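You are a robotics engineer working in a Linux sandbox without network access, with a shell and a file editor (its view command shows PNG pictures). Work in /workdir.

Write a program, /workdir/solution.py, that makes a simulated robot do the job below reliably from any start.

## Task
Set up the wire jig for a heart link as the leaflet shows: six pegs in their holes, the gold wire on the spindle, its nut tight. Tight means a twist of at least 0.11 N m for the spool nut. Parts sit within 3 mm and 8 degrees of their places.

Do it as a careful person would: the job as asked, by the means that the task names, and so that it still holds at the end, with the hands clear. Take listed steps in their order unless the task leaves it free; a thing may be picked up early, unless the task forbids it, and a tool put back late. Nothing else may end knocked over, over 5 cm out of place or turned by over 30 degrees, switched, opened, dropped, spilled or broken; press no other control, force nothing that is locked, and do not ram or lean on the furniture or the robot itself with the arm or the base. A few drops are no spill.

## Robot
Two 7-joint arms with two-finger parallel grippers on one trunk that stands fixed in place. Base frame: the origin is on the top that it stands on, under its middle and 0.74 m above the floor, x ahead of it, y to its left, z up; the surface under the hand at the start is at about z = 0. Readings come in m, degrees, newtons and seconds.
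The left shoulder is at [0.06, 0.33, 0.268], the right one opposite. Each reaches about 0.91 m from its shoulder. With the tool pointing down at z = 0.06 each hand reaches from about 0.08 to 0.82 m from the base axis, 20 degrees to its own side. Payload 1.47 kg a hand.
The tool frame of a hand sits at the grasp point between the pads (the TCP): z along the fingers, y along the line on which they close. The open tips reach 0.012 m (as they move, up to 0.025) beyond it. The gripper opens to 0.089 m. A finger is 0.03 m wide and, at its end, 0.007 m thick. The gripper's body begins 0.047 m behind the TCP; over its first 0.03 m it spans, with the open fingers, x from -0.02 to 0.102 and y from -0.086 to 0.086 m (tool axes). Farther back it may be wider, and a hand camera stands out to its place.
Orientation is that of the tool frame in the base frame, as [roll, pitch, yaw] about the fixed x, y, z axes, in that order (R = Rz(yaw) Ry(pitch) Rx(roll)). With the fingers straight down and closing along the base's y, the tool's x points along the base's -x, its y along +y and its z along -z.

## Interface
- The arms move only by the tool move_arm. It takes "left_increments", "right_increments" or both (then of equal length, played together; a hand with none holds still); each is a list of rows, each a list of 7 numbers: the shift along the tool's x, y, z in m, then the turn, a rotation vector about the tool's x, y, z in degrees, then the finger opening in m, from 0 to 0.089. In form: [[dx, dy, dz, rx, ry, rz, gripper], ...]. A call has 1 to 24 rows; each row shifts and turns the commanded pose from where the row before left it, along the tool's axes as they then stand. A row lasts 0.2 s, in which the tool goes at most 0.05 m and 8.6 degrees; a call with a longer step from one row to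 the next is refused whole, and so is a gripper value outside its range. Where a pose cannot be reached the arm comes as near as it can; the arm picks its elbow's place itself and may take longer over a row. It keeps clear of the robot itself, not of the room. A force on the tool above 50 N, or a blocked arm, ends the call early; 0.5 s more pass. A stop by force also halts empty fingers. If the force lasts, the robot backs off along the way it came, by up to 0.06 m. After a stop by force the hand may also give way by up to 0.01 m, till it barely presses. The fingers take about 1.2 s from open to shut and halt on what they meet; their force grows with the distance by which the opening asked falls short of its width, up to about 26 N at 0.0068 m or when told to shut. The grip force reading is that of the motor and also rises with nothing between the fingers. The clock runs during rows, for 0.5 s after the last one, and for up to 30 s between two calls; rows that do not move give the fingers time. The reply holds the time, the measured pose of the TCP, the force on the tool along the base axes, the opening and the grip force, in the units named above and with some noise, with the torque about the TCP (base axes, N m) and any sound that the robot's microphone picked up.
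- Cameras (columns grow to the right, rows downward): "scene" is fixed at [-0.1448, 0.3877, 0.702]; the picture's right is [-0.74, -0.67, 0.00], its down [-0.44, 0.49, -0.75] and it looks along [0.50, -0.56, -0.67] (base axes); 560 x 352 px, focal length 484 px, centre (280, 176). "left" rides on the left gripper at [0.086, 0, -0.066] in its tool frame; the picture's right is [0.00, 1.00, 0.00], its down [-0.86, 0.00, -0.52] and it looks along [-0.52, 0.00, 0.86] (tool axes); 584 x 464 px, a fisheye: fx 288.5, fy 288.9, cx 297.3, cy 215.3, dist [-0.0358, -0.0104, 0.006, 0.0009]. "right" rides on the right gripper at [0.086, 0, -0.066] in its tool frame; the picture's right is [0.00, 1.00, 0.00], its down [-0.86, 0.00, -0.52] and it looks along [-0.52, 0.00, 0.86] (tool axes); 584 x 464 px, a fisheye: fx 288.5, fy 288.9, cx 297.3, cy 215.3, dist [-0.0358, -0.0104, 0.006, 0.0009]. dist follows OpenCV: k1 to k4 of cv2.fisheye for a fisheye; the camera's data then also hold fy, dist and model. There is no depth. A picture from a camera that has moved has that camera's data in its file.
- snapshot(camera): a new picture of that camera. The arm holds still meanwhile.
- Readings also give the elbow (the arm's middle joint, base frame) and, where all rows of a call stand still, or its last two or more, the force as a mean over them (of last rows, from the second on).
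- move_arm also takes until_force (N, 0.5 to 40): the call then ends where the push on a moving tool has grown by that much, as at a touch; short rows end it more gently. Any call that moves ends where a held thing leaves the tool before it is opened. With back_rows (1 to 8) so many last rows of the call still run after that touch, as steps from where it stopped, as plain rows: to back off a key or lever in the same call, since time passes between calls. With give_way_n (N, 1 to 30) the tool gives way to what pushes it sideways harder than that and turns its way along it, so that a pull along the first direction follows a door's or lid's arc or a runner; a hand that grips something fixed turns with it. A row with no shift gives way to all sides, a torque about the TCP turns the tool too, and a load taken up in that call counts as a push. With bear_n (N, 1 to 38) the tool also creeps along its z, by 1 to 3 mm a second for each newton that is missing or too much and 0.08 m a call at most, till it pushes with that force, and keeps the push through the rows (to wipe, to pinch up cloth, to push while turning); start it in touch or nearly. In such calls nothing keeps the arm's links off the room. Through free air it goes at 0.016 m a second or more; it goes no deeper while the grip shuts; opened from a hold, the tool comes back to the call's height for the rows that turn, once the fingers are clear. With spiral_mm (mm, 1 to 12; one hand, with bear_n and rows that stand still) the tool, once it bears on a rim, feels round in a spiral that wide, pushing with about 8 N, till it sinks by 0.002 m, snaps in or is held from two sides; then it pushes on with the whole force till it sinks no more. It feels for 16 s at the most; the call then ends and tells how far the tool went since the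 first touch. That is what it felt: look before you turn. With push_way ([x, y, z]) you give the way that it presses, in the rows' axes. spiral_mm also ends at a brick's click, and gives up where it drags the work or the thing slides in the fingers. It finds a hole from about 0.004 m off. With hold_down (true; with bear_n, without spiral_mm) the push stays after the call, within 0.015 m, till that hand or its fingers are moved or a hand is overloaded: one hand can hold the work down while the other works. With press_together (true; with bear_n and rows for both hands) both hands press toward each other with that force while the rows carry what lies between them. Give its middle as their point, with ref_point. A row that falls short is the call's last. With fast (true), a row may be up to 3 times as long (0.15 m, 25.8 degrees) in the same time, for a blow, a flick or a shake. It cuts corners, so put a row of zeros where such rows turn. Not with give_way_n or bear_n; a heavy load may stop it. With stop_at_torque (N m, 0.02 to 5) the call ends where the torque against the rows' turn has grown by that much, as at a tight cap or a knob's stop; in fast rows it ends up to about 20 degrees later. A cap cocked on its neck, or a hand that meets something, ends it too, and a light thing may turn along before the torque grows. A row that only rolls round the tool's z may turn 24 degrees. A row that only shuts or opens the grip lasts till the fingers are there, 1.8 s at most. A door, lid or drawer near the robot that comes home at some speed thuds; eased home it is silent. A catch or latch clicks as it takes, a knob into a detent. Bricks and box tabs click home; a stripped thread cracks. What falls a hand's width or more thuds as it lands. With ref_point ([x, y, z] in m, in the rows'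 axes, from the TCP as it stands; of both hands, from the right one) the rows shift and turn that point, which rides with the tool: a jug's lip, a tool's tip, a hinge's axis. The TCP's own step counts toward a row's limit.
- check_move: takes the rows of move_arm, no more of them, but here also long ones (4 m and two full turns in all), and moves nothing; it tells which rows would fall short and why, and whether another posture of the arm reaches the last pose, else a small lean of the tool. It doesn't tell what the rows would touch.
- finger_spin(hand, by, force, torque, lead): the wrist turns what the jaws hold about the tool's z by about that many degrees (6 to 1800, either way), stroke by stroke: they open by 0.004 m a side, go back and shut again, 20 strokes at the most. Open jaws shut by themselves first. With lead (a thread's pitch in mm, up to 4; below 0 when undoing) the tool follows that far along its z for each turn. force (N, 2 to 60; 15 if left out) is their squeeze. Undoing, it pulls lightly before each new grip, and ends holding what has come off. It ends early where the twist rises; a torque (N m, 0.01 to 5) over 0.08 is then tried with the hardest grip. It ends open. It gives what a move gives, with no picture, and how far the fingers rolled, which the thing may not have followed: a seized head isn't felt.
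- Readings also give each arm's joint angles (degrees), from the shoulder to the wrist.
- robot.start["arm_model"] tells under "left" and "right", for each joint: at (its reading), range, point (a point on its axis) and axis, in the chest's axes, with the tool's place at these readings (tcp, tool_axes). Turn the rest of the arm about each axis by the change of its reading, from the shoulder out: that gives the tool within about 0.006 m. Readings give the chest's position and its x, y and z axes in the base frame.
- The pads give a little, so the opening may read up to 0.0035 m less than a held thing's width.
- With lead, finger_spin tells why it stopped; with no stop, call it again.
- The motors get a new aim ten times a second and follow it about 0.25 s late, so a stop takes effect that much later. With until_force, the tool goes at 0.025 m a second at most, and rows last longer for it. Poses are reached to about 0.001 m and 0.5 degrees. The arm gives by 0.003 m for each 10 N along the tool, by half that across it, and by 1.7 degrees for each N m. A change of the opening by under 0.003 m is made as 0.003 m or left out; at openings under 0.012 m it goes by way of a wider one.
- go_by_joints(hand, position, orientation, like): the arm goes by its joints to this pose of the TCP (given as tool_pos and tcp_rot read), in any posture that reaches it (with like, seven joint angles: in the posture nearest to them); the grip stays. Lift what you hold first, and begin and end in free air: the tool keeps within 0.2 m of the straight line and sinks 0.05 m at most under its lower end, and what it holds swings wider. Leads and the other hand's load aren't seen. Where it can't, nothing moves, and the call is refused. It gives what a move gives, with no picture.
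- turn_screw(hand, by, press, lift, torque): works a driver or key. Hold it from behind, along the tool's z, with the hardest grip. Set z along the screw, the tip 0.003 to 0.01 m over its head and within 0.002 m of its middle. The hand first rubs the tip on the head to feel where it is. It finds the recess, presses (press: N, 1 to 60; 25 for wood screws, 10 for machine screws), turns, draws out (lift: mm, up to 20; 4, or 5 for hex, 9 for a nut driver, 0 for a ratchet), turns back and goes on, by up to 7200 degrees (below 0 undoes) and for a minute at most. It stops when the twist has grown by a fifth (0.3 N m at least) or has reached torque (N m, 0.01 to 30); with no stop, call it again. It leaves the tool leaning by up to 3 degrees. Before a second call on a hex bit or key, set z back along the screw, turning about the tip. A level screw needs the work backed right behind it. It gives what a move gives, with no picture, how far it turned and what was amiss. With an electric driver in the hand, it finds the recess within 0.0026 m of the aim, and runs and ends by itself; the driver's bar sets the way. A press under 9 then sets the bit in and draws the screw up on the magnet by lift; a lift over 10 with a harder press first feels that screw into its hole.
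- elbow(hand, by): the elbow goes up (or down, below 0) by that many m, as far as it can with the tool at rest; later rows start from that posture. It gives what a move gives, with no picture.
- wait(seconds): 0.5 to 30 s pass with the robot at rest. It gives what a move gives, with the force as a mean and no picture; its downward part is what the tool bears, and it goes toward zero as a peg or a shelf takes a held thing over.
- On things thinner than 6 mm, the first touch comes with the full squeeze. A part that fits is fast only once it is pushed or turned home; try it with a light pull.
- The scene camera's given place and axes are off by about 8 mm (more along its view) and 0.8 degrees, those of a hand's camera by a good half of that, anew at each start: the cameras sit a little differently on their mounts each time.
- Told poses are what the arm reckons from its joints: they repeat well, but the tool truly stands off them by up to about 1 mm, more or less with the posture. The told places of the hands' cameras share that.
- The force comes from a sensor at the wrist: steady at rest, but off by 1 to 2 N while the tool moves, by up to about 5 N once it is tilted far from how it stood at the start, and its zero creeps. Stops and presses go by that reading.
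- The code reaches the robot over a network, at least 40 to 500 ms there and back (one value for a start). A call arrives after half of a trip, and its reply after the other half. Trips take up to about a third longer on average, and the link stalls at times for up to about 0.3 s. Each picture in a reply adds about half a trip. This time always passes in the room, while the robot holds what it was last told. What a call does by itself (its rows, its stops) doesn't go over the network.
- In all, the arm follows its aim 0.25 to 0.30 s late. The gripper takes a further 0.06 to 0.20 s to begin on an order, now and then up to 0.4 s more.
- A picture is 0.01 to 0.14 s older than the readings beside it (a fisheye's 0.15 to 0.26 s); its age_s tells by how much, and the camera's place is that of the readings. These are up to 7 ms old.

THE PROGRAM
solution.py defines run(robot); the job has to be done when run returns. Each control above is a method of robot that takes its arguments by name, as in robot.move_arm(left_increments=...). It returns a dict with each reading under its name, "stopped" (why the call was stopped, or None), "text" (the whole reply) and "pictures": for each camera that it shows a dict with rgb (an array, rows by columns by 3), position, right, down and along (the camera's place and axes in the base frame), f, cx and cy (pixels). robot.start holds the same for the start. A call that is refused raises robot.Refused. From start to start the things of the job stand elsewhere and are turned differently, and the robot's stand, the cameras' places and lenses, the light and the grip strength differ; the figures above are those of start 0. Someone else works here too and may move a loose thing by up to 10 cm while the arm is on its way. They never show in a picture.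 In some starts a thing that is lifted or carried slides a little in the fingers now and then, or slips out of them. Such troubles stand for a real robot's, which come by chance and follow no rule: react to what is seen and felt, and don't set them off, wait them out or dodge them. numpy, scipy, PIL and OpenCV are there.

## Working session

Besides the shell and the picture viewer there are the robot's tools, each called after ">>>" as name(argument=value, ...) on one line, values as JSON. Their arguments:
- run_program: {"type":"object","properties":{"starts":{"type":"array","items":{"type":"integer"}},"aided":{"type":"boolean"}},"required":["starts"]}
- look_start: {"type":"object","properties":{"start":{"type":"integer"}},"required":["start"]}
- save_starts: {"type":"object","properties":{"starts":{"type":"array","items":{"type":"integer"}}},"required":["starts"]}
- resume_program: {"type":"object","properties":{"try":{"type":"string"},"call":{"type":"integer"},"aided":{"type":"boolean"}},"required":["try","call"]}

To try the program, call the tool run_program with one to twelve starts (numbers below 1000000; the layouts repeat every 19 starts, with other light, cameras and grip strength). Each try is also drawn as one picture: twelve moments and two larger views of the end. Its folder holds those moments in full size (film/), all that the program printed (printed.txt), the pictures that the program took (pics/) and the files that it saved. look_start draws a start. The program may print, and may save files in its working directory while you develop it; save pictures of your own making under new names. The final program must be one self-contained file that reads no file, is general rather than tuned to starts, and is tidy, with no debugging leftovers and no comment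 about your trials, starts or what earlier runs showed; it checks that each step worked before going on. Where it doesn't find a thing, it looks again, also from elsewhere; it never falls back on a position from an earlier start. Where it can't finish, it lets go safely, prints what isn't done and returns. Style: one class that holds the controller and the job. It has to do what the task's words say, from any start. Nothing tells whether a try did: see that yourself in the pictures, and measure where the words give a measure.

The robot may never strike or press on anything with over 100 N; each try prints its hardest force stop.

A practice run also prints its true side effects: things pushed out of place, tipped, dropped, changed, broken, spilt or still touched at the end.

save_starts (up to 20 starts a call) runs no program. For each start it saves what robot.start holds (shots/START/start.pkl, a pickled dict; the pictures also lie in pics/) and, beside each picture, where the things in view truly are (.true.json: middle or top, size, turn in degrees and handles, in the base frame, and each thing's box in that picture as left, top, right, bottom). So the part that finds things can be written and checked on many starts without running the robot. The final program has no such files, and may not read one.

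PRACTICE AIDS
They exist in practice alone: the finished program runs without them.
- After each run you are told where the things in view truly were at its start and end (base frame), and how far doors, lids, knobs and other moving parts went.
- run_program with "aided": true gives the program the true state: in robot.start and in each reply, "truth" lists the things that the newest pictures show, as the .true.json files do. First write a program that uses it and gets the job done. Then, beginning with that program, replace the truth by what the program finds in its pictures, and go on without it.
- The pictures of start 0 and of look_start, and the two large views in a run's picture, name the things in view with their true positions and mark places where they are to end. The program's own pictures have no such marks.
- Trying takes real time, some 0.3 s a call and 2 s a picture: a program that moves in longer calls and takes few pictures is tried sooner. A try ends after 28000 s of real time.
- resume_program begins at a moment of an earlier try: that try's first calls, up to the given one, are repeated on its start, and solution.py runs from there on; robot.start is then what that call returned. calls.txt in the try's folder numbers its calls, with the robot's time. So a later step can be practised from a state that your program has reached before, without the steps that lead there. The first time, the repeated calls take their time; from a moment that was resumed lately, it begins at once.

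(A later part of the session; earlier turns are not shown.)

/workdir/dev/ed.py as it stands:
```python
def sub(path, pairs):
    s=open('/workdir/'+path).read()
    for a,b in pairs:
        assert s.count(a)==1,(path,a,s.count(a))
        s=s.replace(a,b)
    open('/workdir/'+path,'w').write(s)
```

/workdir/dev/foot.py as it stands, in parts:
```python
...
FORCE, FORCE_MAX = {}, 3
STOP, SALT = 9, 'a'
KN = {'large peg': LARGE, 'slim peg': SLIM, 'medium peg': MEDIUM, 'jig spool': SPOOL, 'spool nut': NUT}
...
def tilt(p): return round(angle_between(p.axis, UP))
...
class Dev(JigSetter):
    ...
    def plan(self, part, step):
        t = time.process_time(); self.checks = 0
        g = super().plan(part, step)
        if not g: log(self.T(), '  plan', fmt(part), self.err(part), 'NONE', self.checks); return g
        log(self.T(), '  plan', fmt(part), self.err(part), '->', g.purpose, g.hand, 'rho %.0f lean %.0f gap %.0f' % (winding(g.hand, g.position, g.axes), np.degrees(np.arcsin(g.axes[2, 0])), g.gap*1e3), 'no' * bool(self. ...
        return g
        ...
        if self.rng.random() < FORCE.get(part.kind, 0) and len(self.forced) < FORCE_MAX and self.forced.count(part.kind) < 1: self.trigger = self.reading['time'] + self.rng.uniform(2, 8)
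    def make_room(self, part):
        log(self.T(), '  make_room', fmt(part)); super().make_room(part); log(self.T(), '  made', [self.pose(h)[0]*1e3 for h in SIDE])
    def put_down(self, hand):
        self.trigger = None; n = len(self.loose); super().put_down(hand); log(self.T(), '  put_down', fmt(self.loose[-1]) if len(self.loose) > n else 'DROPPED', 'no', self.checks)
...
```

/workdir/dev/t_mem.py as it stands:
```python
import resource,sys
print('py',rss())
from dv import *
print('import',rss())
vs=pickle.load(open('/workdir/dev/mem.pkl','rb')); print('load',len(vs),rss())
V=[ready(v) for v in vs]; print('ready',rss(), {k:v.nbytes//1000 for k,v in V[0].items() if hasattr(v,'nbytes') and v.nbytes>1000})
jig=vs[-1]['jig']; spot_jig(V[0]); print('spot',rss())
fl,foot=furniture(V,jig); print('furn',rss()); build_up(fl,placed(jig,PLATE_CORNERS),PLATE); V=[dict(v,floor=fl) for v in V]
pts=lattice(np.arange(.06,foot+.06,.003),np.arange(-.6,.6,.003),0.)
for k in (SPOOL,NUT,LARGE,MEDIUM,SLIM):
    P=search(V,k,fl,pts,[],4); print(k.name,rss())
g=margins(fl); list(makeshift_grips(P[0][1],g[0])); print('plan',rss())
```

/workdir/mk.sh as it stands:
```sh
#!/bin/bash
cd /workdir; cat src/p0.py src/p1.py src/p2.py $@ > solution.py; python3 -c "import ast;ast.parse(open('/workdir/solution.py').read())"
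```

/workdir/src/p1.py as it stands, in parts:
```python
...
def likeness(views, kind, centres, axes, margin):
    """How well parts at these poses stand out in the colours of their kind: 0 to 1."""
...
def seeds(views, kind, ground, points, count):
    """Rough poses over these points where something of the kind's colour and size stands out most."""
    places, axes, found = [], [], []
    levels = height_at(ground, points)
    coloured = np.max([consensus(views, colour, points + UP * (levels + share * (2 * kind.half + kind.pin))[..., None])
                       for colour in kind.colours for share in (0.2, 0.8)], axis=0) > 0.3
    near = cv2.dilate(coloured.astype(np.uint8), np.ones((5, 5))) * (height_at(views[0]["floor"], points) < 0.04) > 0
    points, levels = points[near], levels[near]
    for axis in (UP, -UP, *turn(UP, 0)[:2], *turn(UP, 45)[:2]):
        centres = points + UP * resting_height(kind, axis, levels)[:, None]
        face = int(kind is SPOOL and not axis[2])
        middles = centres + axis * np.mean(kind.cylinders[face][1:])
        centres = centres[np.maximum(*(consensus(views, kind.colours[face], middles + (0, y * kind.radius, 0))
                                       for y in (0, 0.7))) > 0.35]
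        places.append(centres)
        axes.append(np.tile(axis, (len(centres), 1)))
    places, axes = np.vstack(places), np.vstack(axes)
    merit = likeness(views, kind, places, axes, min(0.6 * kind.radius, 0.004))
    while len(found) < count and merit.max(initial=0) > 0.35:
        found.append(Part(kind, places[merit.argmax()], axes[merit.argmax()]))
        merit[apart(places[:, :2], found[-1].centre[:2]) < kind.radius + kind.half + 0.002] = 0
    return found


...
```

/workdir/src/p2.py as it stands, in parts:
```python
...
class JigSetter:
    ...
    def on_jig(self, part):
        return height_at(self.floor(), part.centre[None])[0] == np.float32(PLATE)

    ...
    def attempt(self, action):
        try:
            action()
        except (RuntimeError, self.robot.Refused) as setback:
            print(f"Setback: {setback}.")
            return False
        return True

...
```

```bash
cd /workdir; ls runs | tail -30; cat runs/041_start315/printed.txt | tail -20; grep -n "" runs/041_start315/calls.txt | sed -n 1,5p; wc -l runs/041_start315/calls.txt; tail -60 runs/041_start315/log.txt
```

```text
034_start216
035_start214
036_start216
037_start216
038_start216
039_start216
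040_start216
040_start221
040_start222
040_start223
040_start224
040_start225
040_start226
040_start227
040_start233
040_start235
040_start240
040_start245
041_start304
041_start305
041_start306
041_start307
041_start308
041_start309
041_start310
041_start311
041_start312
041_start313
041_start314
041_start315
- left the tool
- the slim peg isn't seen in its place.
- the slim peg was hemmed in.
- the slim peg was hemmed in.
GAVE UP
time 1225.5 views 111 cpu 285
1:1 1.6 s wait
2:2 4.2 s go_by_joints
3:3 7.2 s go_by_joints
4:4 8.1 s move_arm
5:5 10.8 s move_arm
628 runs/041_start315/calls.txt
[439s v45]   plan slim peg [290.  219.9  35. ] t0  -> seat left rho 84 lean 20 gap 24   cpu 1.8
[454s v46]   plan slim peg [289.7 220.   35. ] t0  -> seat left rho 84 lean 20 gap 24   cpu 1.6
[471s v47]   close left slim peg [289.5 220.   35. ] t0  gap 7.9 local [-1.3 -0.3 28.6]
[476s v47]    stop left [325.5 214.  121.9] [-0.3, -0.5, 0.2] stopped in row 1 (left hand): the held thing left the tool; the comman | 
[476s v47] SETBACK the left arm fell short: stopped in row 1 (left hand): the held thing left the tool; the commanded pose is now the measured one do/do/seat/bring/travel/go
[622s v63] survey 16 views cpu 64 done [0, 1, 2] jig [334.9 -48.4  36.5   0.1] 
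      spool [ 284.5 -238.    28.5] t0 
      spool nut [ 221.2 -290.8   16.5] t0 
      medium peg [322.4 242.   30. ] t0 
      medium peg [375.1 300.1  30. ] t0 
      slim peg [347.3 215.3  13. ] t90 
[622s v63] STEP 3 slim peg
[661s v64]   plan slim peg [346.3 214.5  13. ] t90  -> pass left rho 35 lean 0 gap 13   cpu 0.1
[669s v65]   plan slim peg [346.4 214.8  13. ] t90  -> pass left rho 35 lean 0 gap 13   cpu 0.1
[682s v66]   close left slim peg [346.5 214.7  13. ] t90  gap 7.9 local [-17.6  -0.   22.8]
[714s v68]   close right slim peg [369.7   5.  240.6] t90  gap 7.9 local [ 0.8  0.  29.9]
[737s v69]   in_hand d [-0.7  0.   4.2] ang 19.6 cr 1.01 foot 94.9 
[744s v70]   in_hand d [-0.1  0.  -0. ] ang 19.6 cr 1.23 foot 43.2 
[751s v70]    stop right [318.4 -22.7  81.1] [-0.7, -0.4, 0.0] stopped in row 7 (right hand): the force on the tool changed by as muc | 
[755s v71]   shows 3  False [-0.1  0.2 -0.1] t 0 cr 0.54
[755s v71] SETBACK the slim peg isn't seen in its place do/do
[830s v81] survey 10 views cpu 24 done [0, 1, 2] jig [335.  -48.2  36.3   0.1] 
      spool [ 284.4 -238.    28.5] t0 
      spool nut [ 221.1 -290.5   16.4] t0 
      medium peg [374.9 300.1  30. ] t0 
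      medium peg [321.7 242.5  30. ] t0 
      slim peg [328.1 -55.8  41. ] t90 
[830s v81] STEP 3 slim peg
[856s v82]   plan slim peg [327.9 -55.   41. ] t90  NONE 0
[856s v82]   make_room slim peg [327.9 -55.   41. ] t90
[877s v82]    stop left [313.2 -50.   80.7] [-0.1, -0.4, 0.7] stopped in row 3 (left hand): the force on the tool changed by as much | 
[878s v82]    stop left [313.3 -50.5  80.8] [0.0, -0.3, 0.9] stopped in row 2 (left hand): the force on the tool changed by as much | 
[886s v82]   made [array([317.5, -22.6, 109.7]), array([ 330.2, -439.3,  249.9])]
[886s v82] SETBACK the slim peg was hemmed in do/do/fetch/pick_up
[960s v92] survey 10 views cpu 23 done [0, 1, 2] jig [335.2 -48.3  36.2   0. ] 
      spool [ 284.5 -238.    28.5] t0 
      spool nut [ 221.  -290.3   16.4] t0 
      medium peg [374.9 299.8  30. ] t0 
      medium peg [321.7 241.9  30. ] t0 
      slim peg [327.4 -55.   41. ] t90 
[960s v92] STEP 3 slim peg
[985s v93]   plan slim peg [327.2 -55.   41. ] t90  NONE 0
[985s v93]   make_room slim peg [327.2 -55.   41. ] t90
[1006s v93]    stop left [314.4 -50.8  81.6] [0.1, -0.2, 0.4] stopped in row 3 (left hand): the force on the tool changed by as much | 
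[1007s v93]    stop left [314.7 -50.9  81.5] [0.1, -0.2, 1.0] stopped in row 3 (left hand): the force on the tool changed by as much | 
[1014s v93]   made [array([318.8, -22.6, 110.5]), array([ 330.2, -440.3,  250.2])]
[1014s v93] SETBACK the slim peg was hemmed in do/do/fetch/pick_up
[1163s v109] survey 16 views cpu 62 done [0, 1, 2] jig [335.1 -48.5  36.1   0.1] 
      spool [ 284.6 -238.1   28.4] t0 
      spool nut [ 221.  -290.7   16.5] t0 
      medium peg [374.6 299.6  30. ] t0 
      medium peg [321.9 241.8  30. ] t0 
      slim peg [327.5 -55.1  41. ] t90 
[1163s v109] STEP 3 slim peg
[1197s v110]   plan slim peg [327.5 -55.4  41. ] t90  NONE 0
[1197s v110]   make_room slim peg [327.5 -55.4  41. ] t90
[1217s v110]    stop left [323.7 -58.4  89.3] [0.3, 0.0, 1.2] stopped in row 3 (left hand): the force on the tool changed by as much | 
[1218s v110]    stop left [323.8 -58.5  89.3] [0.2, 0.1, 0.9] stopped in row 3 (left hand): the force on the tool changed by as much | 
[1226s v110]   made [array([318.1, -29.8, 117.8]), array([ 330.3, -440.2,  249.7])]
[1226s v110] SETBACK the slim peg was hemmed in do/do/fetch/pick_up
```

```bash
cd /workdir/dev; python3 - <<'E'
from ed import sub
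sub('src/p1.py', [("""    merit = likeness(views, kind, places, axes, min(0.6 * kind.radius, 0.004))
""", """    batches = zip(*(np.array_split(values, len(places) // 3000 + 1) for values in (places, axes)))
    merit = np.concatenate([likeness(views, kind, *batch, min(0.6 * kind.radius, 0.004)) for batch in batches])
""")])
E
cd ..; ./mk.sh; cd dev; time python3 t_mem.py; awk '$2>750 && $2<775' ../runs/041_start315/calls.txt; awk '$2>880 && $2<895' ../runs/041_start315/calls.txt
```

```text
py [10, 10]
import [95, 95]
load 9 [102, 102]
ready [178, 178] {'rgb': 812, 'colour': 3251, 'red': 1083, 'open': 270, 'green': 270, 'wood': 270, 'white': 270, 'pink': 270, 'black': 270, 'brass': 270}
spot [181, 181]
furn [237, 191]
spool [237, 185]
spool nut [237, 183]
large peg [237, 187]
medium peg [237, 183]
slim peg [237, 183]
plan [237, 195]
418 750.6 s move_arm
419 751.8 s move_arm
420 753.9 s move_arm
421 755.2 s wait
422 755.5 s snapshot
423 757.6 s wait
424 758.9 s move_arm
425 764.1 s move_arm
426 765.7 s go_by_joints
427 768.0 s move_arm
428 771.0 s move_arm
429 772.3 s wait
430 772.6 s snapshot
431 774.8 s move_arm
479 883.9 s move_arm
480 886.3 s move_arm
481 888.1 s wait
482 891.9 s move_arm
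483 892.9 s go_by_joints
484 894.0 s move_arm
real	1m19.904s
user	1m19.125s
sys	0m1.802s
```

```bash
cd /workdir; ./mk.sh dev/foot.py; cat lg.sh
```

```text
#!/bin/bash
# lg.sh run [from-time] [to-time]
awk -v a=${2:-0} -v b=${3:-99999} '{ if (match($0,/^\[[0-9]+s/)) t=substr($0,2,RLENGTH-2)+0; if (t>=a && t<=b) print }' /workdir/runs/$1/log.txt | grep -v 'shows . False.*cr 0\.[0-8]' | sed -e 's/stopped in row/row/; s/the force on the tool changed.*/touch/; s/ cpu [0-9.]*$//; s/  */ /g; s/\[ /[/g; s/ \]/]/g' | cut -c1-170
```

>>> resume_program(try="041_start315", call=423)

```text
start 315: the program ran to its end; ended at 1635 s after 429 calls; force stops 0; side effects: none; picture: runs/042_start315/film.png
truly, at the start (base frame, m): large peg middle [0.456, -0.163, 0.022], turned -117.0 degrees; large peg middle [0.338, 0.104, 0.02], turned 88.0 degrees; slim peg middle [0.37, 0.165, 0.03], turned -90.0 degrees; slim peg middle [0.29, 0.22, 0.03], turned -90.0 degrees; medium peg middle [0.322, 0.242, 0.025], turned -89.0 degrees; medium peg middle [0.375, 0.3, 0.025], turned -112.0 degrees; jig spool middle [0.284, -0.238, 0.029], turned 170.0 degrees; spool nut middle [0.221, -0.29, 0.017], turned -116.0 degrees; leaflet middle [0.62, -0.08, 0.133], turned -90.0 degrees; wire jig middle [0.335, -0.08, 0.049], turned -90.0 degrees; work board middle [0.35, -0.08, 0.011], turned -90.0 degrees
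truly, at the end (base frame, m): large peg middle [0.349, -0.062, 0.04], turned -87.0 degrees; large peg middle [0.349, -0.034, 0.04], turned -45.0 degrees; slim peg middle [0.321, -0.062, 0.046], turned 60.0 degrees; slim peg middle [0.321, -0.034, 0.046], turned -46.0 degrees; medium peg middle [0.293, -0.048, 0.043], turned 15.0 degrees; medium peg middle [0.377, -0.048, 0.043], turned 173.0 degrees; jig spool middle [0.335, -0.142, 0.057], turned 168.0 degrees; spool nut middle [0.335, -0.142, 0.085], turned -140.0 degrees; wire jig middle [0.335, -0.08, 0.049], turned -90.0 degrees; work board middle [0.35, -0.08, 0.011], turned -90.0 degrees
- left the tool
The jig is set up and its nut is tight.
time 1634.6 views 74 cpu 165
```

```bash
cd /workdir; ./lg.sh 042_start315 | head -70
```

```text
[774s v0] flipped left [-52.7 -12.9 104.1 122.7 15.1 55.3 -47.2]
[790s v1] flipped left [-89.9 -27.9 128.8 107.6 37.6 79.5 -157.1]
[816s v5] mount left [1.6 -0.9 -0.3 -0.4 -13.1 -1.4] jig [331.9 -48. 35.6 -0.1]
[857s v11] mount right [2.3 -2.2 -8.7 -13.1 -3.6 -0.3] jig [336.2 -45.9 27. -0.1]
[885s v15] shows 0 True [-0. 0.1 0.8] t 2 cr 1.54
[885s v15] shows 1 True [0. 0.5 0.7] t 2 cr 1.41
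[885s v15] shows 2 True [-0. 0.2 1.] t 1 cr 1.38
[924s v21] survey 10 views cpu 28 done [0, 1, 2] jig [335.6 -48.2 36.4 -0.2] 
 spool [284.2 -237.7 28.5] t0 
 spool nut [221.4 -290. 16.4] t0 
 medium peg [374.9 300.4 30.] t0 
 medium peg [322.3 242.8 30.] t0 
 slim peg [328.2 -54.6 41.1] t90 
[924s v21] STEP 3 slim peg
[950s v22] plan slim peg [328.4 -54.9 41.] t90 -> move right rho 313 lean 0 gap 54 
[963s v23] plan slim peg [328.2 -54.9 40.9] t90 -> move right rho 315 lean 0 gap 54 
[984s v24] close right slim peg [328. -55. 40.9] t90 gap 38.0 local [-5.7 -4.9 22.7]
[989s v24] stop right [406. -238.3 150.9] [-0.9, -0.5, -1.1] row 5 (right hand): the held thing left the tool; the comma | 
[989s v24] SETBACK the right arm fell short: row 5 (right hand): the held thing left the tool; the commanded pose is now the measured one do/do/fetch/put_down/put_down/tr
[1054s v34] survey 10 views cpu 42 done [0, 1, 2] jig [335.9 -48.3 36.5 -0.2] 
 spool [284.3 -238. 28.5] t0 
 spool nut [221.6 -290.2 16.5] t0 
 medium peg [374.8 300.7 30.] t0 
 medium peg [322. 242.9 30.] t0 
 slim peg [409. -210.4 13.] t90 
[1054s v34] STEP 3 slim peg
[1091s v35] plan slim peg [409. -210. 13.] t90 -> pass left rho 86 lean 0 gap 24 
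[1099s v36] plan slim peg [409. -209.7 13.] t90 -> pass left rho 86 lean 0 gap 24 
[1112s v37] close left slim peg [408.8 -209.5 13.] t90 gap 7.9 local [-18.3 -0.1 21.1]
[1140s v39] close right slim peg [370.4 0.2 238.7] t90 gap 7.9 local [-0. -0. 26.2]
[1165s v40] in_hand d [0. 0. 0.3] ang -0.1 cr 1.66 foot 102.7 
[1171s v41] in_hand d [-0.1 -0. -0.] ang -0.1 cr 1.66 foot 43.8 
[1177s v41] stop right [321.7 -33.8 76.2] [-1.3, 1.0, -0.1] row 8 (right hand): touch
[1182s v42] shows 3 True [0.1 -0.2 -0.3] t 1 cr 1.84
[1182s v42] STEP 4 medium peg
[1192s v43] plan medium peg [374.2 300.6 30.] t0 -> seat left rho 79 lean 20 gap 28 
[1200s v44] plan medium peg [374.3 300.4 30.] t0 -> seat left rho 79 lean 20 gap 28 
[1216s v45] close left medium peg [374.4 300. 30.] t0 gap 12.1 local [0.6 -0.7 24.2]
[1223s v46] in_hand d [0.4 0. 0.1] ang 20.1 cr 1.67 foot 77.8 
[1229s v47] in_hand d [-0. 0. -0.] ang 20.1 cr 1.58 foot 42.8 
[1237s v47] stop left [386.1 -47.5 70.4] [-0.1, 0.4, 1.5] row 7 (left hand): touch
[1241s v48] shows 4 True [0.1 0. 0.1] t 0 cr 1.67
[1241s v48] STEP 5 medium peg
[1246s v49] plan medium peg [320.7 241.4 30.] t0 -> seat left rho 94 lean 0 gap 28 
[1253s v50] plan medium peg [321.2 241.3 30.] t0 -> seat left rho 94 lean 0 gap 28 
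[1265s v51] close left medium peg [321.4 241.4 30.1] t0 gap 12.1 local [0.5 -0.3 22.4]
[1274s v52] in_hand d [-1. 0. 0.] ang -0.2 cr 1.55 foot 85.0 
[1281s v53] in_hand d [0.4 -0. 0.] ang -0.2 cr 1.60 foot 42.9 
[1288s v53] stop left [293.2 -48.1 70.8] [0.1, 0.0, 1.1] row 7 (left hand): touch
[1292s v54] shows 5 True [-0.5 0.1 0.] t 1 cr 1.67
[1292s v54] STEP 6 spool
[1302s v55] plan spool [284.6 -238. 28.5] t0 -> seat right rho 247 lean -10 gap 68 
[1310s v56] plan spool [284.6 -237.9 28.4] t0 -> seat right rho 247 lean -10 gap 68 
[1324s v57] close right spool [284.5 -238. 28.3] t0 gap 50.4 local [-0.2 -0.1 24.]
[1330s v58] in_hand d [0.2 0. -0.1] ang -9.8 cr 1.76 foot 108.3 
[1335s v59] in_hand d [-0. 0. -0.] ang -9.8 cr 1.76 foot 94.5 
[1348s v59] stop right [335.4 -138.2 82.1] [-0.3, 1.5, -2.1] row 10 (right hand): touch
[1352s v60] shows 6 True [-0.2 0.2 0.1] t 0 cr 1.67
[1352s v60] STEP 7 spool nut
[1358s v61] plan spool nut [221.9 -290.2 16.5] t0 -> move right rho 179 lean -15 gap 43 
[1372s v62] plan spool nut [221.7 -290.2 16.5] t0 -> move right rho 176 lean -15 gap 43 
[1387s v63] close right spool nut [221.7 -290.1 16.6] t0 gap 27.5 local [4.1 -0. 20.5]
[1402s v63] put_down spool nut [334.6 -314.2 17.4] t0 no 0
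[1410s v64] plan spool nut [334.5 -314.6 16.5] t0 -> seat right rho 282 lean 0 gap 43 
[1416s v65] plan spool nut [334.3 -314.3 16.4] t0 -> seat right rho 282 lean 0 gap 43 
[1429s v66] close right spool nut [334.2 -314.2 16.3] t0 gap 27.5 local [0.5 -0.5 22.6]
[1436s v67] in_hand d [-0.1 0. 0.] ang -0.3 cr 1.73 foot 120.7 
[1441s v68] in_hand d [0.1 0. -0.] ang -0.4 cr 1.75 foot 93.9 
[1446s v68] stop right [335.2 -142.5 114.5] [-1.1, -0.4, -3.2] row 9 (right hand): touch
[1599s v68] tighten True dz -6.2
```

```bash
cd /workdir; cp dev/foot.py dev/foot_dig.py; python3 - <<'E'
s=open('/workdir/dev/foot_dig.py').read()
s=s.replace("STOP, SALT = 9","STOP, SALT = 4")
s=s.replace("        g = super().plan(part, step)\n","        g = None if self.on_jig(part) and tilt(part) > 80 and len(self.done) >= 3 else super().plan(part, step)\n")
s=s.replace("    def make_room(self, part):\n","    def make_room(self, part):\n        self.doubted.append(part)\n")
open('/workdir/dev/foot_dig.py','w').write(s)
E
./mk.sh dev/foot_dig.py
```

```text
(no output)
```

>>> resume_program(try="041_start315", call=423)

```text
start 315: the program ran to its end; ended at 1266 s after 297 calls; force stops 0; side effects: none; picture: runs/043_start315/film.png
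truly, at the start (base frame, m): large peg middle [0.456, -0.163, 0.022], turned -117.0 degrees; large peg middle [0.338, 0.104, 0.02], turned 88.0 degrees; slim peg middle [0.37, 0.165, 0.03], turned -90.0 degrees; slim peg middle [0.29, 0.22, 0.03], turned -90.0 degrees; medium peg middle [0.322, 0.242, 0.025], turned -89.0 degrees; medium peg middle [0.375, 0.3, 0.025], turned -112.0 degrees; jig spool middle [0.284, -0.238, 0.029], turned 170.0 degrees; spool nut middle [0.221, -0.29, 0.017], turned -116.0 degrees; leaflet middle [0.62, -0.08, 0.133], turned -90.0 degrees; wire jig middle [0.335, -0.08, 0.049], turned -90.0 degrees; work board middle [0.35, -0.08, 0.011], turned -90.0 degrees
truly, at the end (base frame, m): large peg middle [0.349, -0.062, 0.04], turned -87.0 degrees; large peg middle [0.349, -0.034, 0.04], turned -45.0 degrees; slim peg middle [0.321, -0.062, 0.046], turned -44.0 degrees; slim peg middle [0.321, -0.034, 0.046], turned -80.0 degrees; medium peg middle [0.322, 0.242, 0.025], turned -89.0 degrees; medium peg middle [0.375, 0.3, 0.025], turned -112.0 degrees; jig spool middle [0.284, -0.238, 0.029], turned 170.0 degrees; spool nut middle [0.221, -0.29, 0.017], turned -116.0 degrees; wire jig middle [0.335, -0.08, 0.049], turned -90.0 degrees; work board middle [0.35, -0.08, 0.011], turned -90.0 degrees; leaflet middle [0.62, -0.08, 0.133], turned -90.0 degrees
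- the slim peg was hemmed in.
GAVE UP
time 1265.5 views 53 cpu 124
```

```bash
cd /workdir; ./lg.sh 043_start315 | sed -n 8,80p
```

```text
[922s v21] survey 10 views cpu 40 done [0, 1, 2] jig [335.4 -47.9 37.4 -0.1] 
 spool [284.3 -237.9 28.6] t0 
 spool nut [221.2 -289.7 16.5] t0 
 medium peg [322.2 242. 30.] t0 
 medium peg [375.3 300.1 30.] t0 
 slim peg [328. -54.7 41.1] t90 
[922s v21] STEP 3 slim peg
[955s v22] plan slim peg [328.1 -54.7 41.] t90 NONE 0
[955s v22] make_room slim peg [328.1 -54.7 41.] t90
[955s v22] plan slim peg [328.1 -54.7 41.] t90 NONE 0
[959s v23] plan slim peg [321.8 -61.7 51.] t0 -> seat right rho 164 lean 10 gap 24 
[966s v24] plan slim peg [321.7 -61.8 51.] t0 -> seat right rho 164 lean 10 gap 24 
[977s v25] close right slim peg [321.6 -61.8 51.] t0 gap 7.9 local [-0.6 0.1 27.1]
[991s v25] put_down slim peg [409.9 -240.1 33.2] t0 no 0
[991s v25] plan slim peg [328.1 -54.7 41.] t90 -> move right rho 149 lean 0 gap 54 
[998s v26] plan slim peg [327.9 -54.5 41.] t90 -> move right rho 149 lean 0 gap 54 
[1008s v27] plan slim peg [327.6 -54.7 41.] t90 -> move right rho 151 lean 0 gap 54 
[1025s v28] close right slim peg [327.5 -54.8 41.1] t90 gap 38.0 local [12.5 5.5 22.5]
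[1037s v28] stop right [354. -293.9 36.9] [-0.4, -0.2, 0.2] row 4 (right hand): touch
[1040s v28] put_down slim peg [364.8 -300.1 14.4] t90 no 0
[1040s v28] made [array([329.7, 439.6, 250.2]), array([354.1, -293.4, 76.7])]
[1040s v28] SETBACK the slim peg was hemmed in do/do/fetch/pick_up
[1106s v38] survey 10 views cpu 32 done [0, 1] jig [335.4 -47.9 37.1 -0.] 
 spool [284.1 -238.1 28.5] t0 
 spool nut [220.9 -289.7 16.5] t0 
 medium peg [375. 300. 30.] t0 
 medium peg [322.3 242.2 30.] t0 
 slim peg [409.7 -239.8 33.] t0 
 slim peg [361.6 -303.7 13.] t90 
[1106s v38] STEP 2 slim peg
[1135s v39] plan slim peg [409.6 -240.2 33.] t0 -> seat right rho 271 lean 10 gap 24 
[1142s v40] plan slim peg [409.5 -240. 33.] t0 -> seat right rho 271 lean 10 gap 24 
[1154s v41] close right slim peg [409.4 -239.8 33.] t0 gap 7.9 local [0.4 -0.6 27.3]
[1160s v42] in_hand d [-0.1 0. 0.3] ang 9.7 cr 1.56 foot 102.9 
[1166s v43] in_hand d [-0.1 0. -0.] ang 9.6 cr 1.55 foot 42.4 
[1174s v43] stop right [316.9 -64. 77.7] [-1.1, -0.3, 0.1] row 7 (right hand): touch
[1178s v44] shows 2 True [-0.1 0.2 0.] t 1 cr 1.56
[1178s v44] STEP 3 slim peg
[1184s v45] plan slim peg [361.4 -303.4 13.] t90 -> pass right rho 232 lean 0 gap 24 
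[1190s v46] plan slim peg [361.3 -303.3 13.] t90 -> pass right rho 232 lean 0 gap 24 
[1201s v47] close right slim peg [361. -303.3 13.] t90 gap 7.9 local [-17.3 -0.4 21.6]
[1228s v49] close left slim peg [369.9 -0.5 238.1] t90 gap 7.9 local [0.4 0.4 25.4]
[1248s v50] in_hand d [1. 0. -0.] ang -0.1 cr 1.63 foot 70.8 
[1254s v51] in_hand d [-0.1 0. -0.] ang -0.1 cr 1.69 foot 43.5 
[1261s v51] stop left [320. -33.8 77.2] [0.3, 0.2, 1.3] row 6 (left hand): touch
[1266s v52] shows 3 True [0.2 -0.1 -0.1] t 0 cr 1.64
```

```bash
cd /workdir/dev; python3 - <<'E'
from ed import sub
sub('src/p2.py', [("""        except (RuntimeError, self.robot.Refused) as setback:
""", """        except (RuntimeError, ValueError, cv2.error, self.robot.Refused) as setback:
""")])
E
cd ..; ./mk.sh; awk 'length>120' solution.py; tail -25 solution.py; grep -n -i -E "dev|pickle|open\(|debug|start [0-9]" solution.py; python3 -m pyflakes solution.py 2>&1 | head; cp solution.py dev/final_c.py; md5sum solution.py; cat dev/ends.py
```

```text
                self.do(step)
        self.inspect()

    def attempt(self, action):
        try:
            action()
        except (RuntimeError, ValueError, cv2.error, self.robot.Refused) as setback:
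            print(f"Setback: {setback}.")
            return False
        return True

    def work(self):
        furthest, fruitless = 0, 0
        while len(self.done) < len(STEPS) and fruitless < 8:
            self.attempt(self.go_on)
            fruitless = 0 if len(self.done) > furthest else fruitless + 1
            furthest = max(furthest, len(self.done))
        if not any(self.attempt(self.clear_hands) for _ in range(3)):
            self.attempt(self.let_go)
        missing = [step.kind.name for step in STEPS if step not in self.done]
        print("Not done: " + ", ".join(missing) + "." if missing else "The jig is set up and its nut is tight.")


def run(robot):
    JigSetter(robot).work()
python3.13: No module named pyflakes
3d916f9a34a727256fb5e5c136b5ea6a  solution.py
import sys,glob,cv2,numpy as np,os
ims=[]
for d in sorted(glob.glob(f'/workdir/runs/{sys.argv[1]}_start*')):
    p=sorted(glob.glob(d+'/pics/*.png'),key=lambda p:int(os.path.basename(p).split('_')[0]))[-2]
    im=cv2.imread(p)[0:300,110:500].copy(); cv2.putText(im,d.split('start')[1],(5,20),0,.6,(255,255,0),2); ims.append(im)
while len(ims)%4: ims.append(ims[0]*0)
cv2.imwrite('/workdir/a.png',np.vstack([np.hstack(ims[i:i+4]) for i in range(0,len(ims),4)]))
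```

>>> run_program(starts=[400,401,402,403,404,405,406,407,408,409,410,411])

```text
start 400: the program ran to its end; ended at 1170 s after 605 calls; force stops 0; side effects: none; picture: runs/044_start400/film.png
truly, at the start (base frame, m): large peg middle [0.468, -0.138, 0.022], turned 140.0 degrees; large peg middle [0.449, 0.016, 0.022], turned -1.0 degrees; slim peg middle [0.37, 0.165, 0.03], turned -90.0 degrees; slim peg middle [0.29, 0.22, 0.03], turned -90.0 degrees; medium peg middle [0.431, 0.151, 0.025], turned 58.0 degrees; medium peg middle [0.399, 0.272, 0.025], turned -158.0 degrees; jig spool middle [0.462, -0.046, 0.029], turned -26.0 degrees; spool nut middle [0.256, -0.313, 0.017], turned -135.0 degrees; leaflet middle [0.614, -0.067, 0.133], turned -90.0 degrees; wire jig middle [0.335, -0.08, 0.049], turned -90.0 degrees; work board middle [0.35, -0.08, 0.011], turned -90.0 degrees
truly, at the end (base frame, m): large peg middle [0.349, -0.062, 0.04], turned 169.0 degrees; large peg middle [0.349, -0.034, 0.04], turned -1.0 degrees; slim peg middle [0.321, -0.062, 0.046], turned 84.0 degrees; slim peg middle [0.321, -0.034, 0.046], turned -31.0 degrees; medium peg middle [0.293, -0.049, 0.043], turned -10.0 degrees; medium peg middle [0.377, -0.048, 0.043], turned 127.0 degrees; jig spool middle [0.335, -0.142, 0.057], turned -27.0 degrees; spool nut middle [0.335, -0.142, 0.085], turned -131.0 degrees; wire jig middle [0.335, -0.08, 0.049], turned -90.0 degrees; work board middle [0.35, -0.08, 0.011], turned -90.0 degrees
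Setback: the slim peg isn't seen in the fingers.
Setback: the left arm fell short: stopped in row 8 (left hand): the held thing left the tool; the commanded pose is now the measured one.
The jig is set up and its nut is tight.

start 401: the program ran to its end; ended at 911 s after 449 calls; force stops 0; side effects: none; picture: runs/044_start401/film.png
truly, at the start (base frame, m): large peg middle [0.437, -0.097, 0.022], turned 118.0 degrees; large peg middle [0.408, 0.036, 0.022], turned 179.0 degrees; slim peg middle [0.37, 0.115, 0.03], turned -90.0 degrees; slim peg middle [0.29, 0.17, 0.03], turned -90.0 degrees; medium peg middle [0.446, 0.195, 0.025], turned -12.0 degrees; medium peg middle [0.41, 0.133, 0.025], turned 138.0 degrees; jig spool middle [0.462, -0.326, 0.029], turned 160.0 degrees; spool nut middle [0.234, -0.416, 0.017], turned -171.0 degrees; wire jig middle [0.335, -0.13, 0.049], turned -90.0 degrees; work board middle [0.35, -0.13, 0.011], turned -90.0 degrees; leaflet middle [0.613, -0.135, 0.133], turned -90.0 degrees
truly, at the end (base frame, m): large peg middle [0.349, -0.084, 0.04], turned 73.0 degrees; large peg middle [0.349, -0.112, 0.04], turned 73.0 degrees; slim peg middle [0.321, -0.084, 0.046], turned -45.0 degrees; slim peg middle [0.321, -0.112, 0.046], turned 42.0 degrees; medium peg middle [0.293, -0.098, 0.043], turned 100.0 degrees; medium peg middle [0.377, -0.098, 0.043], turned 63.0 degrees; jig spool middle [0.336, -0.192, 0.057], turned 144.0 degrees; spool nut middle [0.335, -0.192, 0.085], turned -164.0 degrees; wire jig middle [0.335, -0.13, 0.049], turned -90.0 degrees; work board middle [0.35, -0.13, 0.011], turned -90.0 degrees; leaflet middle [0.613, -0.135, 0.133], turned -90.0 degrees
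The jig is set up and its nut is tight.

start 402: the program ran to its end; ended at 952 s after 430 calls; force stops 0; side effects: none; picture: runs/044_start402/film.png
truly, at the start (base frame, m): large peg middle [0.393, 0.166, 0.022], turned 82.0 degrees; large peg middle [0.395, 0.088, 0.022], turned 102.0 degrees; slim peg middle [0.32, 0.215, 0.03], turned -90.0 degrees; slim peg middle [0.24, 0.27, 0.03], turned -90.0 degrees; medium peg middle [0.271, 0.23, 0.025], turned 124.0 degrees; medium peg middle [0.367, 0.288, 0.025], turned -80.0 degrees; jig spool middle [0.371, -0.209, 0.029], turned -80.0 degrees; spool nut middle [0.23, -0.287, 0.017], turned -117.0 degrees; leaflet middle [0.569, -0.044, 0.133], turned -90.0 degrees; wire jig middle [0.285, -0.03, 0.049], turned -90.0 degrees; work board middle [0.3, -0.03, 0.011], turned -90.0 degrees
truly, at the end (base frame, m): large peg middle [0.299, 0.016, 0.04], turned 97.0 degrees; large peg middle [0.299, -0.012, 0.04], turned 12.0 degrees; slim peg middle [0.271, 0.016, 0.046], turned -45.0 degrees; slim peg middle [0.271, -0.013, 0.046], turned 105.0 degrees; medium peg middle [0.327, 0.002, 0.043], turned 79.0 degrees; medium peg middle [0.243, 0.002, 0.043], turned 25.0 degrees; jig spool middle [0.285, -0.093, 0.057], turned -96.0 degrees; spool nut middle [0.285, -0.092, 0.085], turned -114.0 degrees
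The jig is set up and its nut is tight.

start 403: the program ran to its end; ended at 1602 s after 754 calls; force stops 0; side effects: none; picture: runs/044_start403/film.png
truly, at the start (base frame, m): large peg middle [0.291, 0.275, 0.022], turned -143.0 degrees; large peg middle [0.269, 0.219, 0.022], turned 125.0 degrees; slim peg middle [0.32, 0.315, 0.03], turned -90.0 degrees; slim peg middle [0.24, 0.37, 0.03], turned -90.0 degrees; medium peg middle [0.395, 0.394, 0.025], turned -136.0 degrees; medium peg middle [0.373, 0.348, 0.025], turned 104.0 degrees; jig spool middle [0.408, 0.159, 0.029], turned 104.0 degrees; spool nut middle [0.153, -0.143, 0.017], turned 23.0 degrees; leaflet middle [0.566, -0.014, 0.133], turned -90.0 degrees; wire jig middle [0.285, 0.07, 0.049], turned -90.0 degrees; work board middle [0.3, 0.07, 0.011], turned -90.0 degrees
truly, at the end (base frame, m): large peg middle [0.299, 0.116, 0.04], turned -144.0 degrees; large peg middle [0.299, 0.088, 0.04], turned 147.0 degrees; slim peg middle [0.271, 0.116, 0.046], turned -61.0 degrees; slim peg middle [0.271, 0.088, 0.046], turned 75.0 degrees; medium peg middle [0.327, 0.102, 0.043], turned 151.0 degrees; medium peg middle [0.243, 0.102, 0.043], turned -152.0 degrees; jig spool middle [0.285, 0.008, 0.057], turned -76.0 degrees; spool nut middle [0.285, 0.008, 0.085], turned -126.0 degrees; teal t-shirt middle [0.137, -0.72, 0.022], its own corners (two of the hem, then the upper outer ends) [[0.087, -0.743, 0.003], [0.141, -0.714, 0.002], [0.17, -0.782, 0.001], [0.093, -0.605, 0.002]], the middle of its top edge [0.182, -0.685, 0.002], 22% lying open; work board middle [0.3, 0.07, 0.011], turned -90.0 degrees; wire jig middle [0.285, 0.07, 0.049], turned -90.0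 degrees
Setback: the left arm fell short: stopped in row 4 (left hand): the held thing left the tool; the commanded pose is now the measured one.
Setback: the left arm fell short: out of reach.
Setback: the left arm fell short: stopped in row 4 (left hand): the held thing left the tool; the commanded pose is now the measured one.
The jig is set up and its nut is tight.

start 404: the program ran to its end; ended at 1151 s after 541 calls; force stops 0; side effects: none; picture: runs/044_start404/film.png
truly, at the start (base frame, m): large peg middle [0.397, 0.059, 0.022], turned -51.0 degrees; large peg middle [0.449, -0.069, 0.022], turned -33.0 degrees; slim peg middle [0.37, 0.165, 0.03], turned -90.0 degrees; slim peg middle [0.29, 0.22, 0.03], turned -90.0 degrees; medium peg middle [0.313, 0.164, 0.025], turned -11.0 degrees; medium peg middle [0.427, 0.148, 0.025], turned 124.0 degrees; jig spool middle [0.463, -0.18, 0.029], turned 103.0 degrees; spool nut middle [0.192, -0.325, 0.012], turned -59.0 degrees; leaflet middle [0.615, -0.101, 0.133], turned -90.0 degrees; wire jig middle [0.335, -0.08, 0.049], turned -90.0 degrees; work board middle [0.35, -0.08, 0.011], turned -90.0 degrees
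truly, at the end (base frame, m): large peg middle [0.349, -0.062, 0.04], turned -127.0 degrees; large peg middle [0.349, -0.034, 0.04], turned 150.0 degrees; slim peg middle [0.321, -0.062, 0.046], turned 59.0 degrees; slim peg middle [0.321, -0.034, 0.046], turned -45.0 degrees; medium peg middle [0.293, -0.048, 0.043], turned 62.0 degrees; medium peg middle [0.377, -0.048, 0.043], turned 49.0 degrees; jig spool middle [0.335, -0.142, 0.057], turned 88.0 degrees; spool nut middle [0.335, -0.142, 0.085], turned 30.0 degrees; wire jig middle [0.335, -0.08, 0.049], turned -90.0 degrees; work board middle [0.35, -0.08, 0.011], turned -90.0 degrees
Setback: the medium peg isn't seen in the fingers.
The jig is set up and its nut is tight.

start 405: the program ran to its end; ended at 1337 s after 748 calls; force stops 0; side effects: none; picture: runs/044_start405/film.png
truly, at the start (base frame, m): large peg middle [0.417, 0.186, 0.022], turned -88.0 degrees; large peg middle [0.328, 0.186, 0.022], turned -152.0 degrees; slim peg middle [0.37, 0.265, 0.03], turned -90.0 degrees; slim peg middle [0.29, 0.32, 0.03], turned -90.0 degrees; medium peg middle [0.325, 0.257, 0.025], turned -104.0 degrees; medium peg middle [0.395, 0.395, 0.025], turned -25.0 degrees; jig spool middle [0.364, -0.125, 0.029], turned 124.0 degrees; spool nut middle [0.286, -0.234, 0.017], turned 60.0 degrees; leaflet middle [0.615, 0.013, 0.133], turned -89.0 degrees; wire jig middle [0.335, 0.02, 0.049], turned -90.0 degrees; work board middle [0.35, 0.02, 0.011], turned -90.0 degrees
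truly, at the end (base frame, m): large peg middle [0.347, 0.036, 0.04], turned -164.0 degrees; large peg middle [0.348, 0.064, 0.04], turned -138.0 degrees; slim peg middle [0.32, 0.065, 0.046], turned -46.0 degrees; slim peg middle [0.319, 0.037, 0.046], turned 89.0 degrees; medium peg middle [0.291, 0.051, 0.043], turned -47.0 degrees; medium peg middle [0.376, 0.049, 0.043], turned -102.0 degrees; jig spool middle [0.331, -0.044, 0.057], turned -151.0 degrees; spool nut middle [0.331, -0.044, 0.085], turned 45.0 degrees; teal t-shirt middle [0.187, -0.77, 0.022], its own corners (two of the hem, then the upper outer ends) [[0.137, -0.793, 0.003], [0.191, -0.764, 0.002], [0.22, -0.832, 0.001], [0.143, -0.655, 0.002]], the middle of its top edge [0.232, -0.735, 0.002], 22% lying open
Setback: the left arm fell short: stopped in row 9 (left hand): the held thing left the tool; the commanded pose is now the measured one.
Setback: the fingers didn't close on the medium peg.
Setback: the right arm fell short: stopped in row 3 (right hand): the held thing left the tool; the commanded pose is now the measured one.
Setback: the large peg was hemmed in.
Setback: the spool nut isn't seen in its place.
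The jig is set up and its nut is tight.

start 406: the program ran to its end; ended at 1217 s after 582 calls; force stops 0; side effects: none; picture: runs/044_start406/film.png
truly, at the start (base frame, m): large peg middle [0.392, 0.151, 0.022], turned -90.0 degrees; large peg middle [0.273, 0.24, 0.02], turned 91.0 degrees; slim peg middle [0.32, 0.265, 0.03], turned -90.0 degrees; slim peg middle [0.24, 0.32, 0.03], turned -90.0 degrees; medium peg middle [0.373, 0.368, 0.025], turned 70.0 degrees; medium peg middle [0.273, 0.353, 0.025], turned 123.0 degrees; jig spool middle [0.287, -0.15, 0.029], turned 71.0 degrees; spool nut middle [0.166, -0.234, 0.017], turned 120.0 degrees; leaflet middle [0.57, 0.02, 0.133], turned -90.0 degrees; wire jig middle [0.285, 0.02, 0.049], turned -90.0 degrees; work board middle [0.3, 0.02, 0.011], turned -90.0 degrees
truly, at the end (base frame, m): large peg middle [0.299, 0.038, 0.04], turned -166.0 degrees; large peg middle [0.299, 0.066, 0.04], turned 97.0 degrees; slim peg middle [0.271, 0.038, 0.046], turned 60.0 degrees; slim peg middle [0.271, 0.066, 0.046], turned -30.0 degrees; medium peg middle [0.327, 0.052, 0.043], turned -5.0 degrees; medium peg middle [0.243, 0.052, 0.043], turned 26.0 degrees; jig spool middle [0.284, -0.042, 0.057], turned 55.0 degrees; spool nut middle [0.284, -0.042, 0.085], turned 99.0 degrees; teal t-shirt middle [0.137, -0.77, 0.022], its own corners (two of the hem, then the upper outer ends) [[0.086, -0.793, 0.003], [0.141, -0.764, 0.002], [0.169, -0.832, 0.001], [0.093, -0.655, 0.002]], the middle of its top edge [0.182, -0.735, 0.002], 22% lying open
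Setback: the left arm fell short: stopped in row 7 (left hand): the held thing left the tool; the commanded pose is now the measured one.
The jig is set up and its nut is tight.

start 407: the program ran to its end; ended at 1086 s after 520 calls; force stops 0; side effects: none; picture: runs/044_start407/film.png
truly, at the start (base frame, m): large peg middle [0.327, 0.014, 0.02], turned -180.0 degrees; large peg middle [0.248, 0.015, 0.022], turned -177.0 degrees; slim peg middle [0.32, 0.115, 0.03], turned -90.0 degrees; slim peg middle [0.24, 0.17, 0.03], turned -90.0 degrees; medium peg middle [0.399, 0.207, 0.025], turned 123.0 degrees; medium peg middle [0.303, 0.253, 0.025], turned -67.0 degrees; jig spool middle [0.401, -0.211, 0.029], turned 75.0 degrees; spool nut middle [0.193, -0.32, 0.017], turned -109.0 degrees; wire jig middle [0.285, -0.13, 0.049], turned -90.0 degrees; leaflet middle [0.565, -0.163, 0.133], turned -90.0 degrees; work board middle [0.3, -0.13, 0.011], turned -90.0 degrees
truly, at the end (base frame, m): large peg middle [0.299, -0.084, 0.04], turned 43.0 degrees; large peg middle [0.299, -0.112, 0.04], turned 78.0 degrees; slim peg middle [0.271, -0.112, 0.046], turned 58.0 degrees; slim peg middle [0.271, -0.084, 0.046], turned -15.0 degrees; medium peg middle [0.243, -0.098, 0.043], turned -132.0 degrees; medium peg middle [0.327, -0.098, 0.043], turned -142.0 degrees; jig spool middle [0.285, -0.192, 0.057], turned 60.0 degrees; spool nut middle [0.285, -0.192, 0.085], turned -141.0 degrees; wire jig middle [0.285, -0.13, 0.049], turned -90.0 degrees; leaflet middle [0.565, -0.163, 0.133], turned -90.0 degrees; work board middle [0.3, -0.13, 0.011], turned -90.0 degrees
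The jig is set up and its nut is tight.

start 408: the program ran to its end; ended at 794 s after 414 calls; force stops 0; side effects: none; picture: runs/044_start408/film.png
truly, at the start (base frame, m): large peg middle [0.416, 0.25, 0.022], turned 104.0 degrees; large peg middle [0.464, 0.284, 0.022], turned 98.0 degrees; slim peg middle [0.37, 0.315, 0.03], turned -90.0 degrees; slim peg middle [0.29, 0.37, 0.03], turned -90.0 degrees; medium peg middle [0.395, 0.341, 0.025], turned 127.0 degrees; medium peg middle [0.316, 0.381, 0.025], turned 111.0 degrees; jig spool middle [0.377, -0.104, 0.029], turned 152.0 degrees; spool nut middle [0.23, -0.188, 0.017], turned 48.0 degrees; leaflet middle [0.62, 0.07, 0.133], turned -90.0 degrees; wire jig middle [0.335, 0.07, 0.049], turned -90.0 degrees; work board middle [0.35, 0.07, 0.011], turned -90.0 degrees
truly, at the end (base frame, m): large peg middle [0.349, 0.115, 0.04], turned 119.0 degrees; large peg middle [0.349, 0.087, 0.04], turned -67.0 degrees; slim peg middle [0.321, 0.088, 0.046], turned 29.0 degrees; slim peg middle [0.321, 0.115, 0.046], turned 165.0 degrees; medium peg middle [0.293, 0.101, 0.043], turned -128.0 degrees; medium peg middle [0.377, 0.101, 0.043], turned 36.0 degrees; jig spool middle [0.335, 0.007, 0.057], turned 136.0 degrees; spool nut middle [0.335, 0.007, 0.085], turned 36.0 degrees; teal t-shirt middle [0.187, -0.72, 0.022], its own corners (two of the hem, then the upper outer ends) [[0.136, -0.743, 0.003], [0.191, -0.714, 0.002], [0.219, -0.782, 0.001], [0.143, -0.605, 0.002]], the middle of its top edge [0.232, -0.685, 0.002], 22% lying open; wire jig middle [0.335, 0.069, 0.049], turned -90.0 degrees; work board middle [0.35, 0.07, 0.011], turned -90.0 degrees
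The jig is set up and its nut is tight.

start 409: the program ran to its end; ended at 1045 s after 449 calls; force stops 0; side effects: none; picture: runs/044_start409/film.png
truly, at the start (base frame, m): large peg middle [0.265, 0.219, 0.022], turned 57.0 degrees; large peg middle [0.309, 0.203, 0.022], turned 6.0 degrees; slim peg middle [0.32, 0.315, 0.03], turned -90.0 degrees; slim peg middle [0.24, 0.37, 0.03], turned -90.0 degrees; medium peg middle [0.289, 0.424, 0.025], turned 150.0 degrees; medium peg middle [0.417, 0.354, 0.025], turned 34.0 degrees; jig spool middle [0.268, -0.115, 0.029], turned 177.0 degrees; spool nut middle [0.214, -0.219, 0.017], turned 65.0 degrees; leaflet middle [0.57, 0.07, 0.133], turned -90.0 degrees; wire jig middle [0.285, 0.07, 0.049], turned -90.0 degrees; work board middle [0.3, 0.07, 0.011], turned -90.0 degrees
truly, at the end (base frame, m): large peg middle [0.299, 0.115, 0.04], turned 132.0 degrees; large peg middle [0.299, 0.088, 0.04], turned -115.0 degrees; slim peg middle [0.271, 0.088, 0.046], turned 30.0 degrees; slim peg middle [0.271, 0.116, 0.046], turned 105.0 degrees; medium peg middle [0.327, 0.102, 0.043], turned 75.0 degrees; medium peg middle [0.243, 0.102, 0.043], turned 139.0 degrees; jig spool middle [0.284, 0.008, 0.057], turned 162.0 degrees; spool nut middle [0.285, 0.008, 0.085], turned 69.0 degrees; teal t-shirt middle [0.137, -0.72, 0.022], its own corners (two of the hem, then the upper outer ends) [[0.086, -0.743, 0.003], [0.141, -0.714, 0.002], [0.169, -0.782, 0.001], [0.093, -0.605, 0.002]], the middle of its top edge [0.182, -0.685, 0.002], 22% lying open; work board middle [0.3, 0.07, 0.011], turned -90.0 degrees; wire jig middle [0.285, 0.07, 0.049], turned -90.0 degrees
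The jig is set up and its nut is tight.

start 410: the program ran to its end; ended at 920 s after 499 calls; force stops 0; side effects: none; picture: runs/044_start410/film.png
truly, at the start (base frame, m): large peg middle [0.456, -0.163, 0.022], turned -117.0 degrees; large peg middle [0.338, 0.104, 0.02], turned 88.0 degrees; slim peg middle [0.37, 0.165, 0.03], turned -90.0 degrees; slim peg middle [0.29, 0.22, 0.03], turned -90.0 degrees; medium peg middle [0.322, 0.242, 0.025], turned -89.0 degrees; medium peg middle [0.375, 0.3, 0.025], turned -112.0 degrees; jig spool middle [0.284, -0.238, 0.029], turned 170.0 degrees; spool nut middle [0.221, -0.29, 0.017], turned -116.0 degrees; wire jig middle [0.335, -0.08, 0.049], turned -90.0 degrees; leaflet middle [0.62, -0.08, 0.133], turned -90.0 degrees; work board middle [0.35, -0.08, 0.011], turned -90.0 degrees
truly, at the end (base frame, m): large peg middle [0.349, -0.062, 0.04], turned -88.0 degrees; large peg middle [0.349, -0.034, 0.04], turned -48.0 degrees; slim peg middle [0.321, -0.062, 0.046], turned 44.0 degrees; slim peg middle [0.321, -0.034, 0.046], turned -31.0 degrees; medium peg middle [0.377, -0.048, 0.043], turned -165.0 degrees; medium peg middle [0.293, -0.048, 0.043], turned -8.0 degrees; jig spool middle [0.335, -0.142, 0.057], turned 169.0 degrees; spool nut middle [0.335, -0.142, 0.085], turned -124.0 degrees; wire jig middle [0.335, -0.08, 0.049], turned -90.0 degrees; work board middle [0.35, -0.08, 0.011], turned -90.0 degrees
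The jig is set up and its nut is tight.

start 411: the program ran to its end; ended at 1114 s after 532 calls; force stops 0; side effects: none; picture: runs/044_start411/film.png
truly, at the start (base frame, m): large peg middle [0.416, -0.094, 0.022], turned 167.0 degrees; large peg middle [0.361, 0.113, 0.022], turned -45.0 degrees; slim peg middle [0.32, 0.165, 0.03], turned -90.0 degrees; slim peg middle [0.24, 0.22, 0.03], turned -90.0 degrees; medium peg middle [0.348, 0.279, 0.025], turned -43.0 degrees; medium peg middle [0.296, 0.231, 0.025], turned 92.0 degrees; jig spool middle [0.275, -0.229, 0.029], turned -161.0 degrees; spool nut middle [0.184, -0.29, 0.017], turned 87.0 degrees; leaflet middle [0.57, -0.08, 0.133], turned -90.0 degrees; wire jig middle [0.285, -0.08, 0.049], turned -90.0 degrees; work board middle [0.3, -0.08, 0.011], turned -90.0 degrees
truly, at the end (base frame, m): large peg middle [0.299, -0.062, 0.04], turned -163.0 degrees; large peg middle [0.299, -0.034, 0.04], turned 113.0 degrees; slim peg middle [0.271, -0.062, 0.046], turned 15.0 degrees; slim peg middle [0.271, -0.034, 0.046], turned 0.0 degrees; medium peg middle [0.243, -0.048, 0.043], turned 62.0 degrees; medium peg middle [0.327, -0.048, 0.043], turned 32.0 degrees; jig spool middle [0.284, -0.142, 0.057], turned -131.0 degrees; spool nut middle [0.284, -0.142, 0.085], turned 59.0 degrees; wire jig middle [0.285, -0.08, 0.049], turned -90.0 degrees; work board middle [0.3, -0.08, 0.011], turned -90.0 degrees
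Setback: the fingers didn't close on the large peg.
The jig is set up and its nut is tight.
```

```bash
cd /workdir; python3 dev/ends.py 044; ls runs/044_start405; cat runs/044_start405/printed.txt | head -20
```

```text
calls.txt
film
film.png
pics
printed.txt
solution.py
Setback: the left arm fell short: stopped in row 9 (left hand): the held thing left the tool; the commanded pose is now the measured one.
Setback: the fingers didn't close on the medium peg.
Setback: the right arm fell short: stopped in row 3 (right hand): the held thing left the tool; the commanded pose is now the measured one.
Setback: the large peg was hemmed in.
Setback: the spool nut isn't seen in its place.
The jig is set up and its nut is tight.
```

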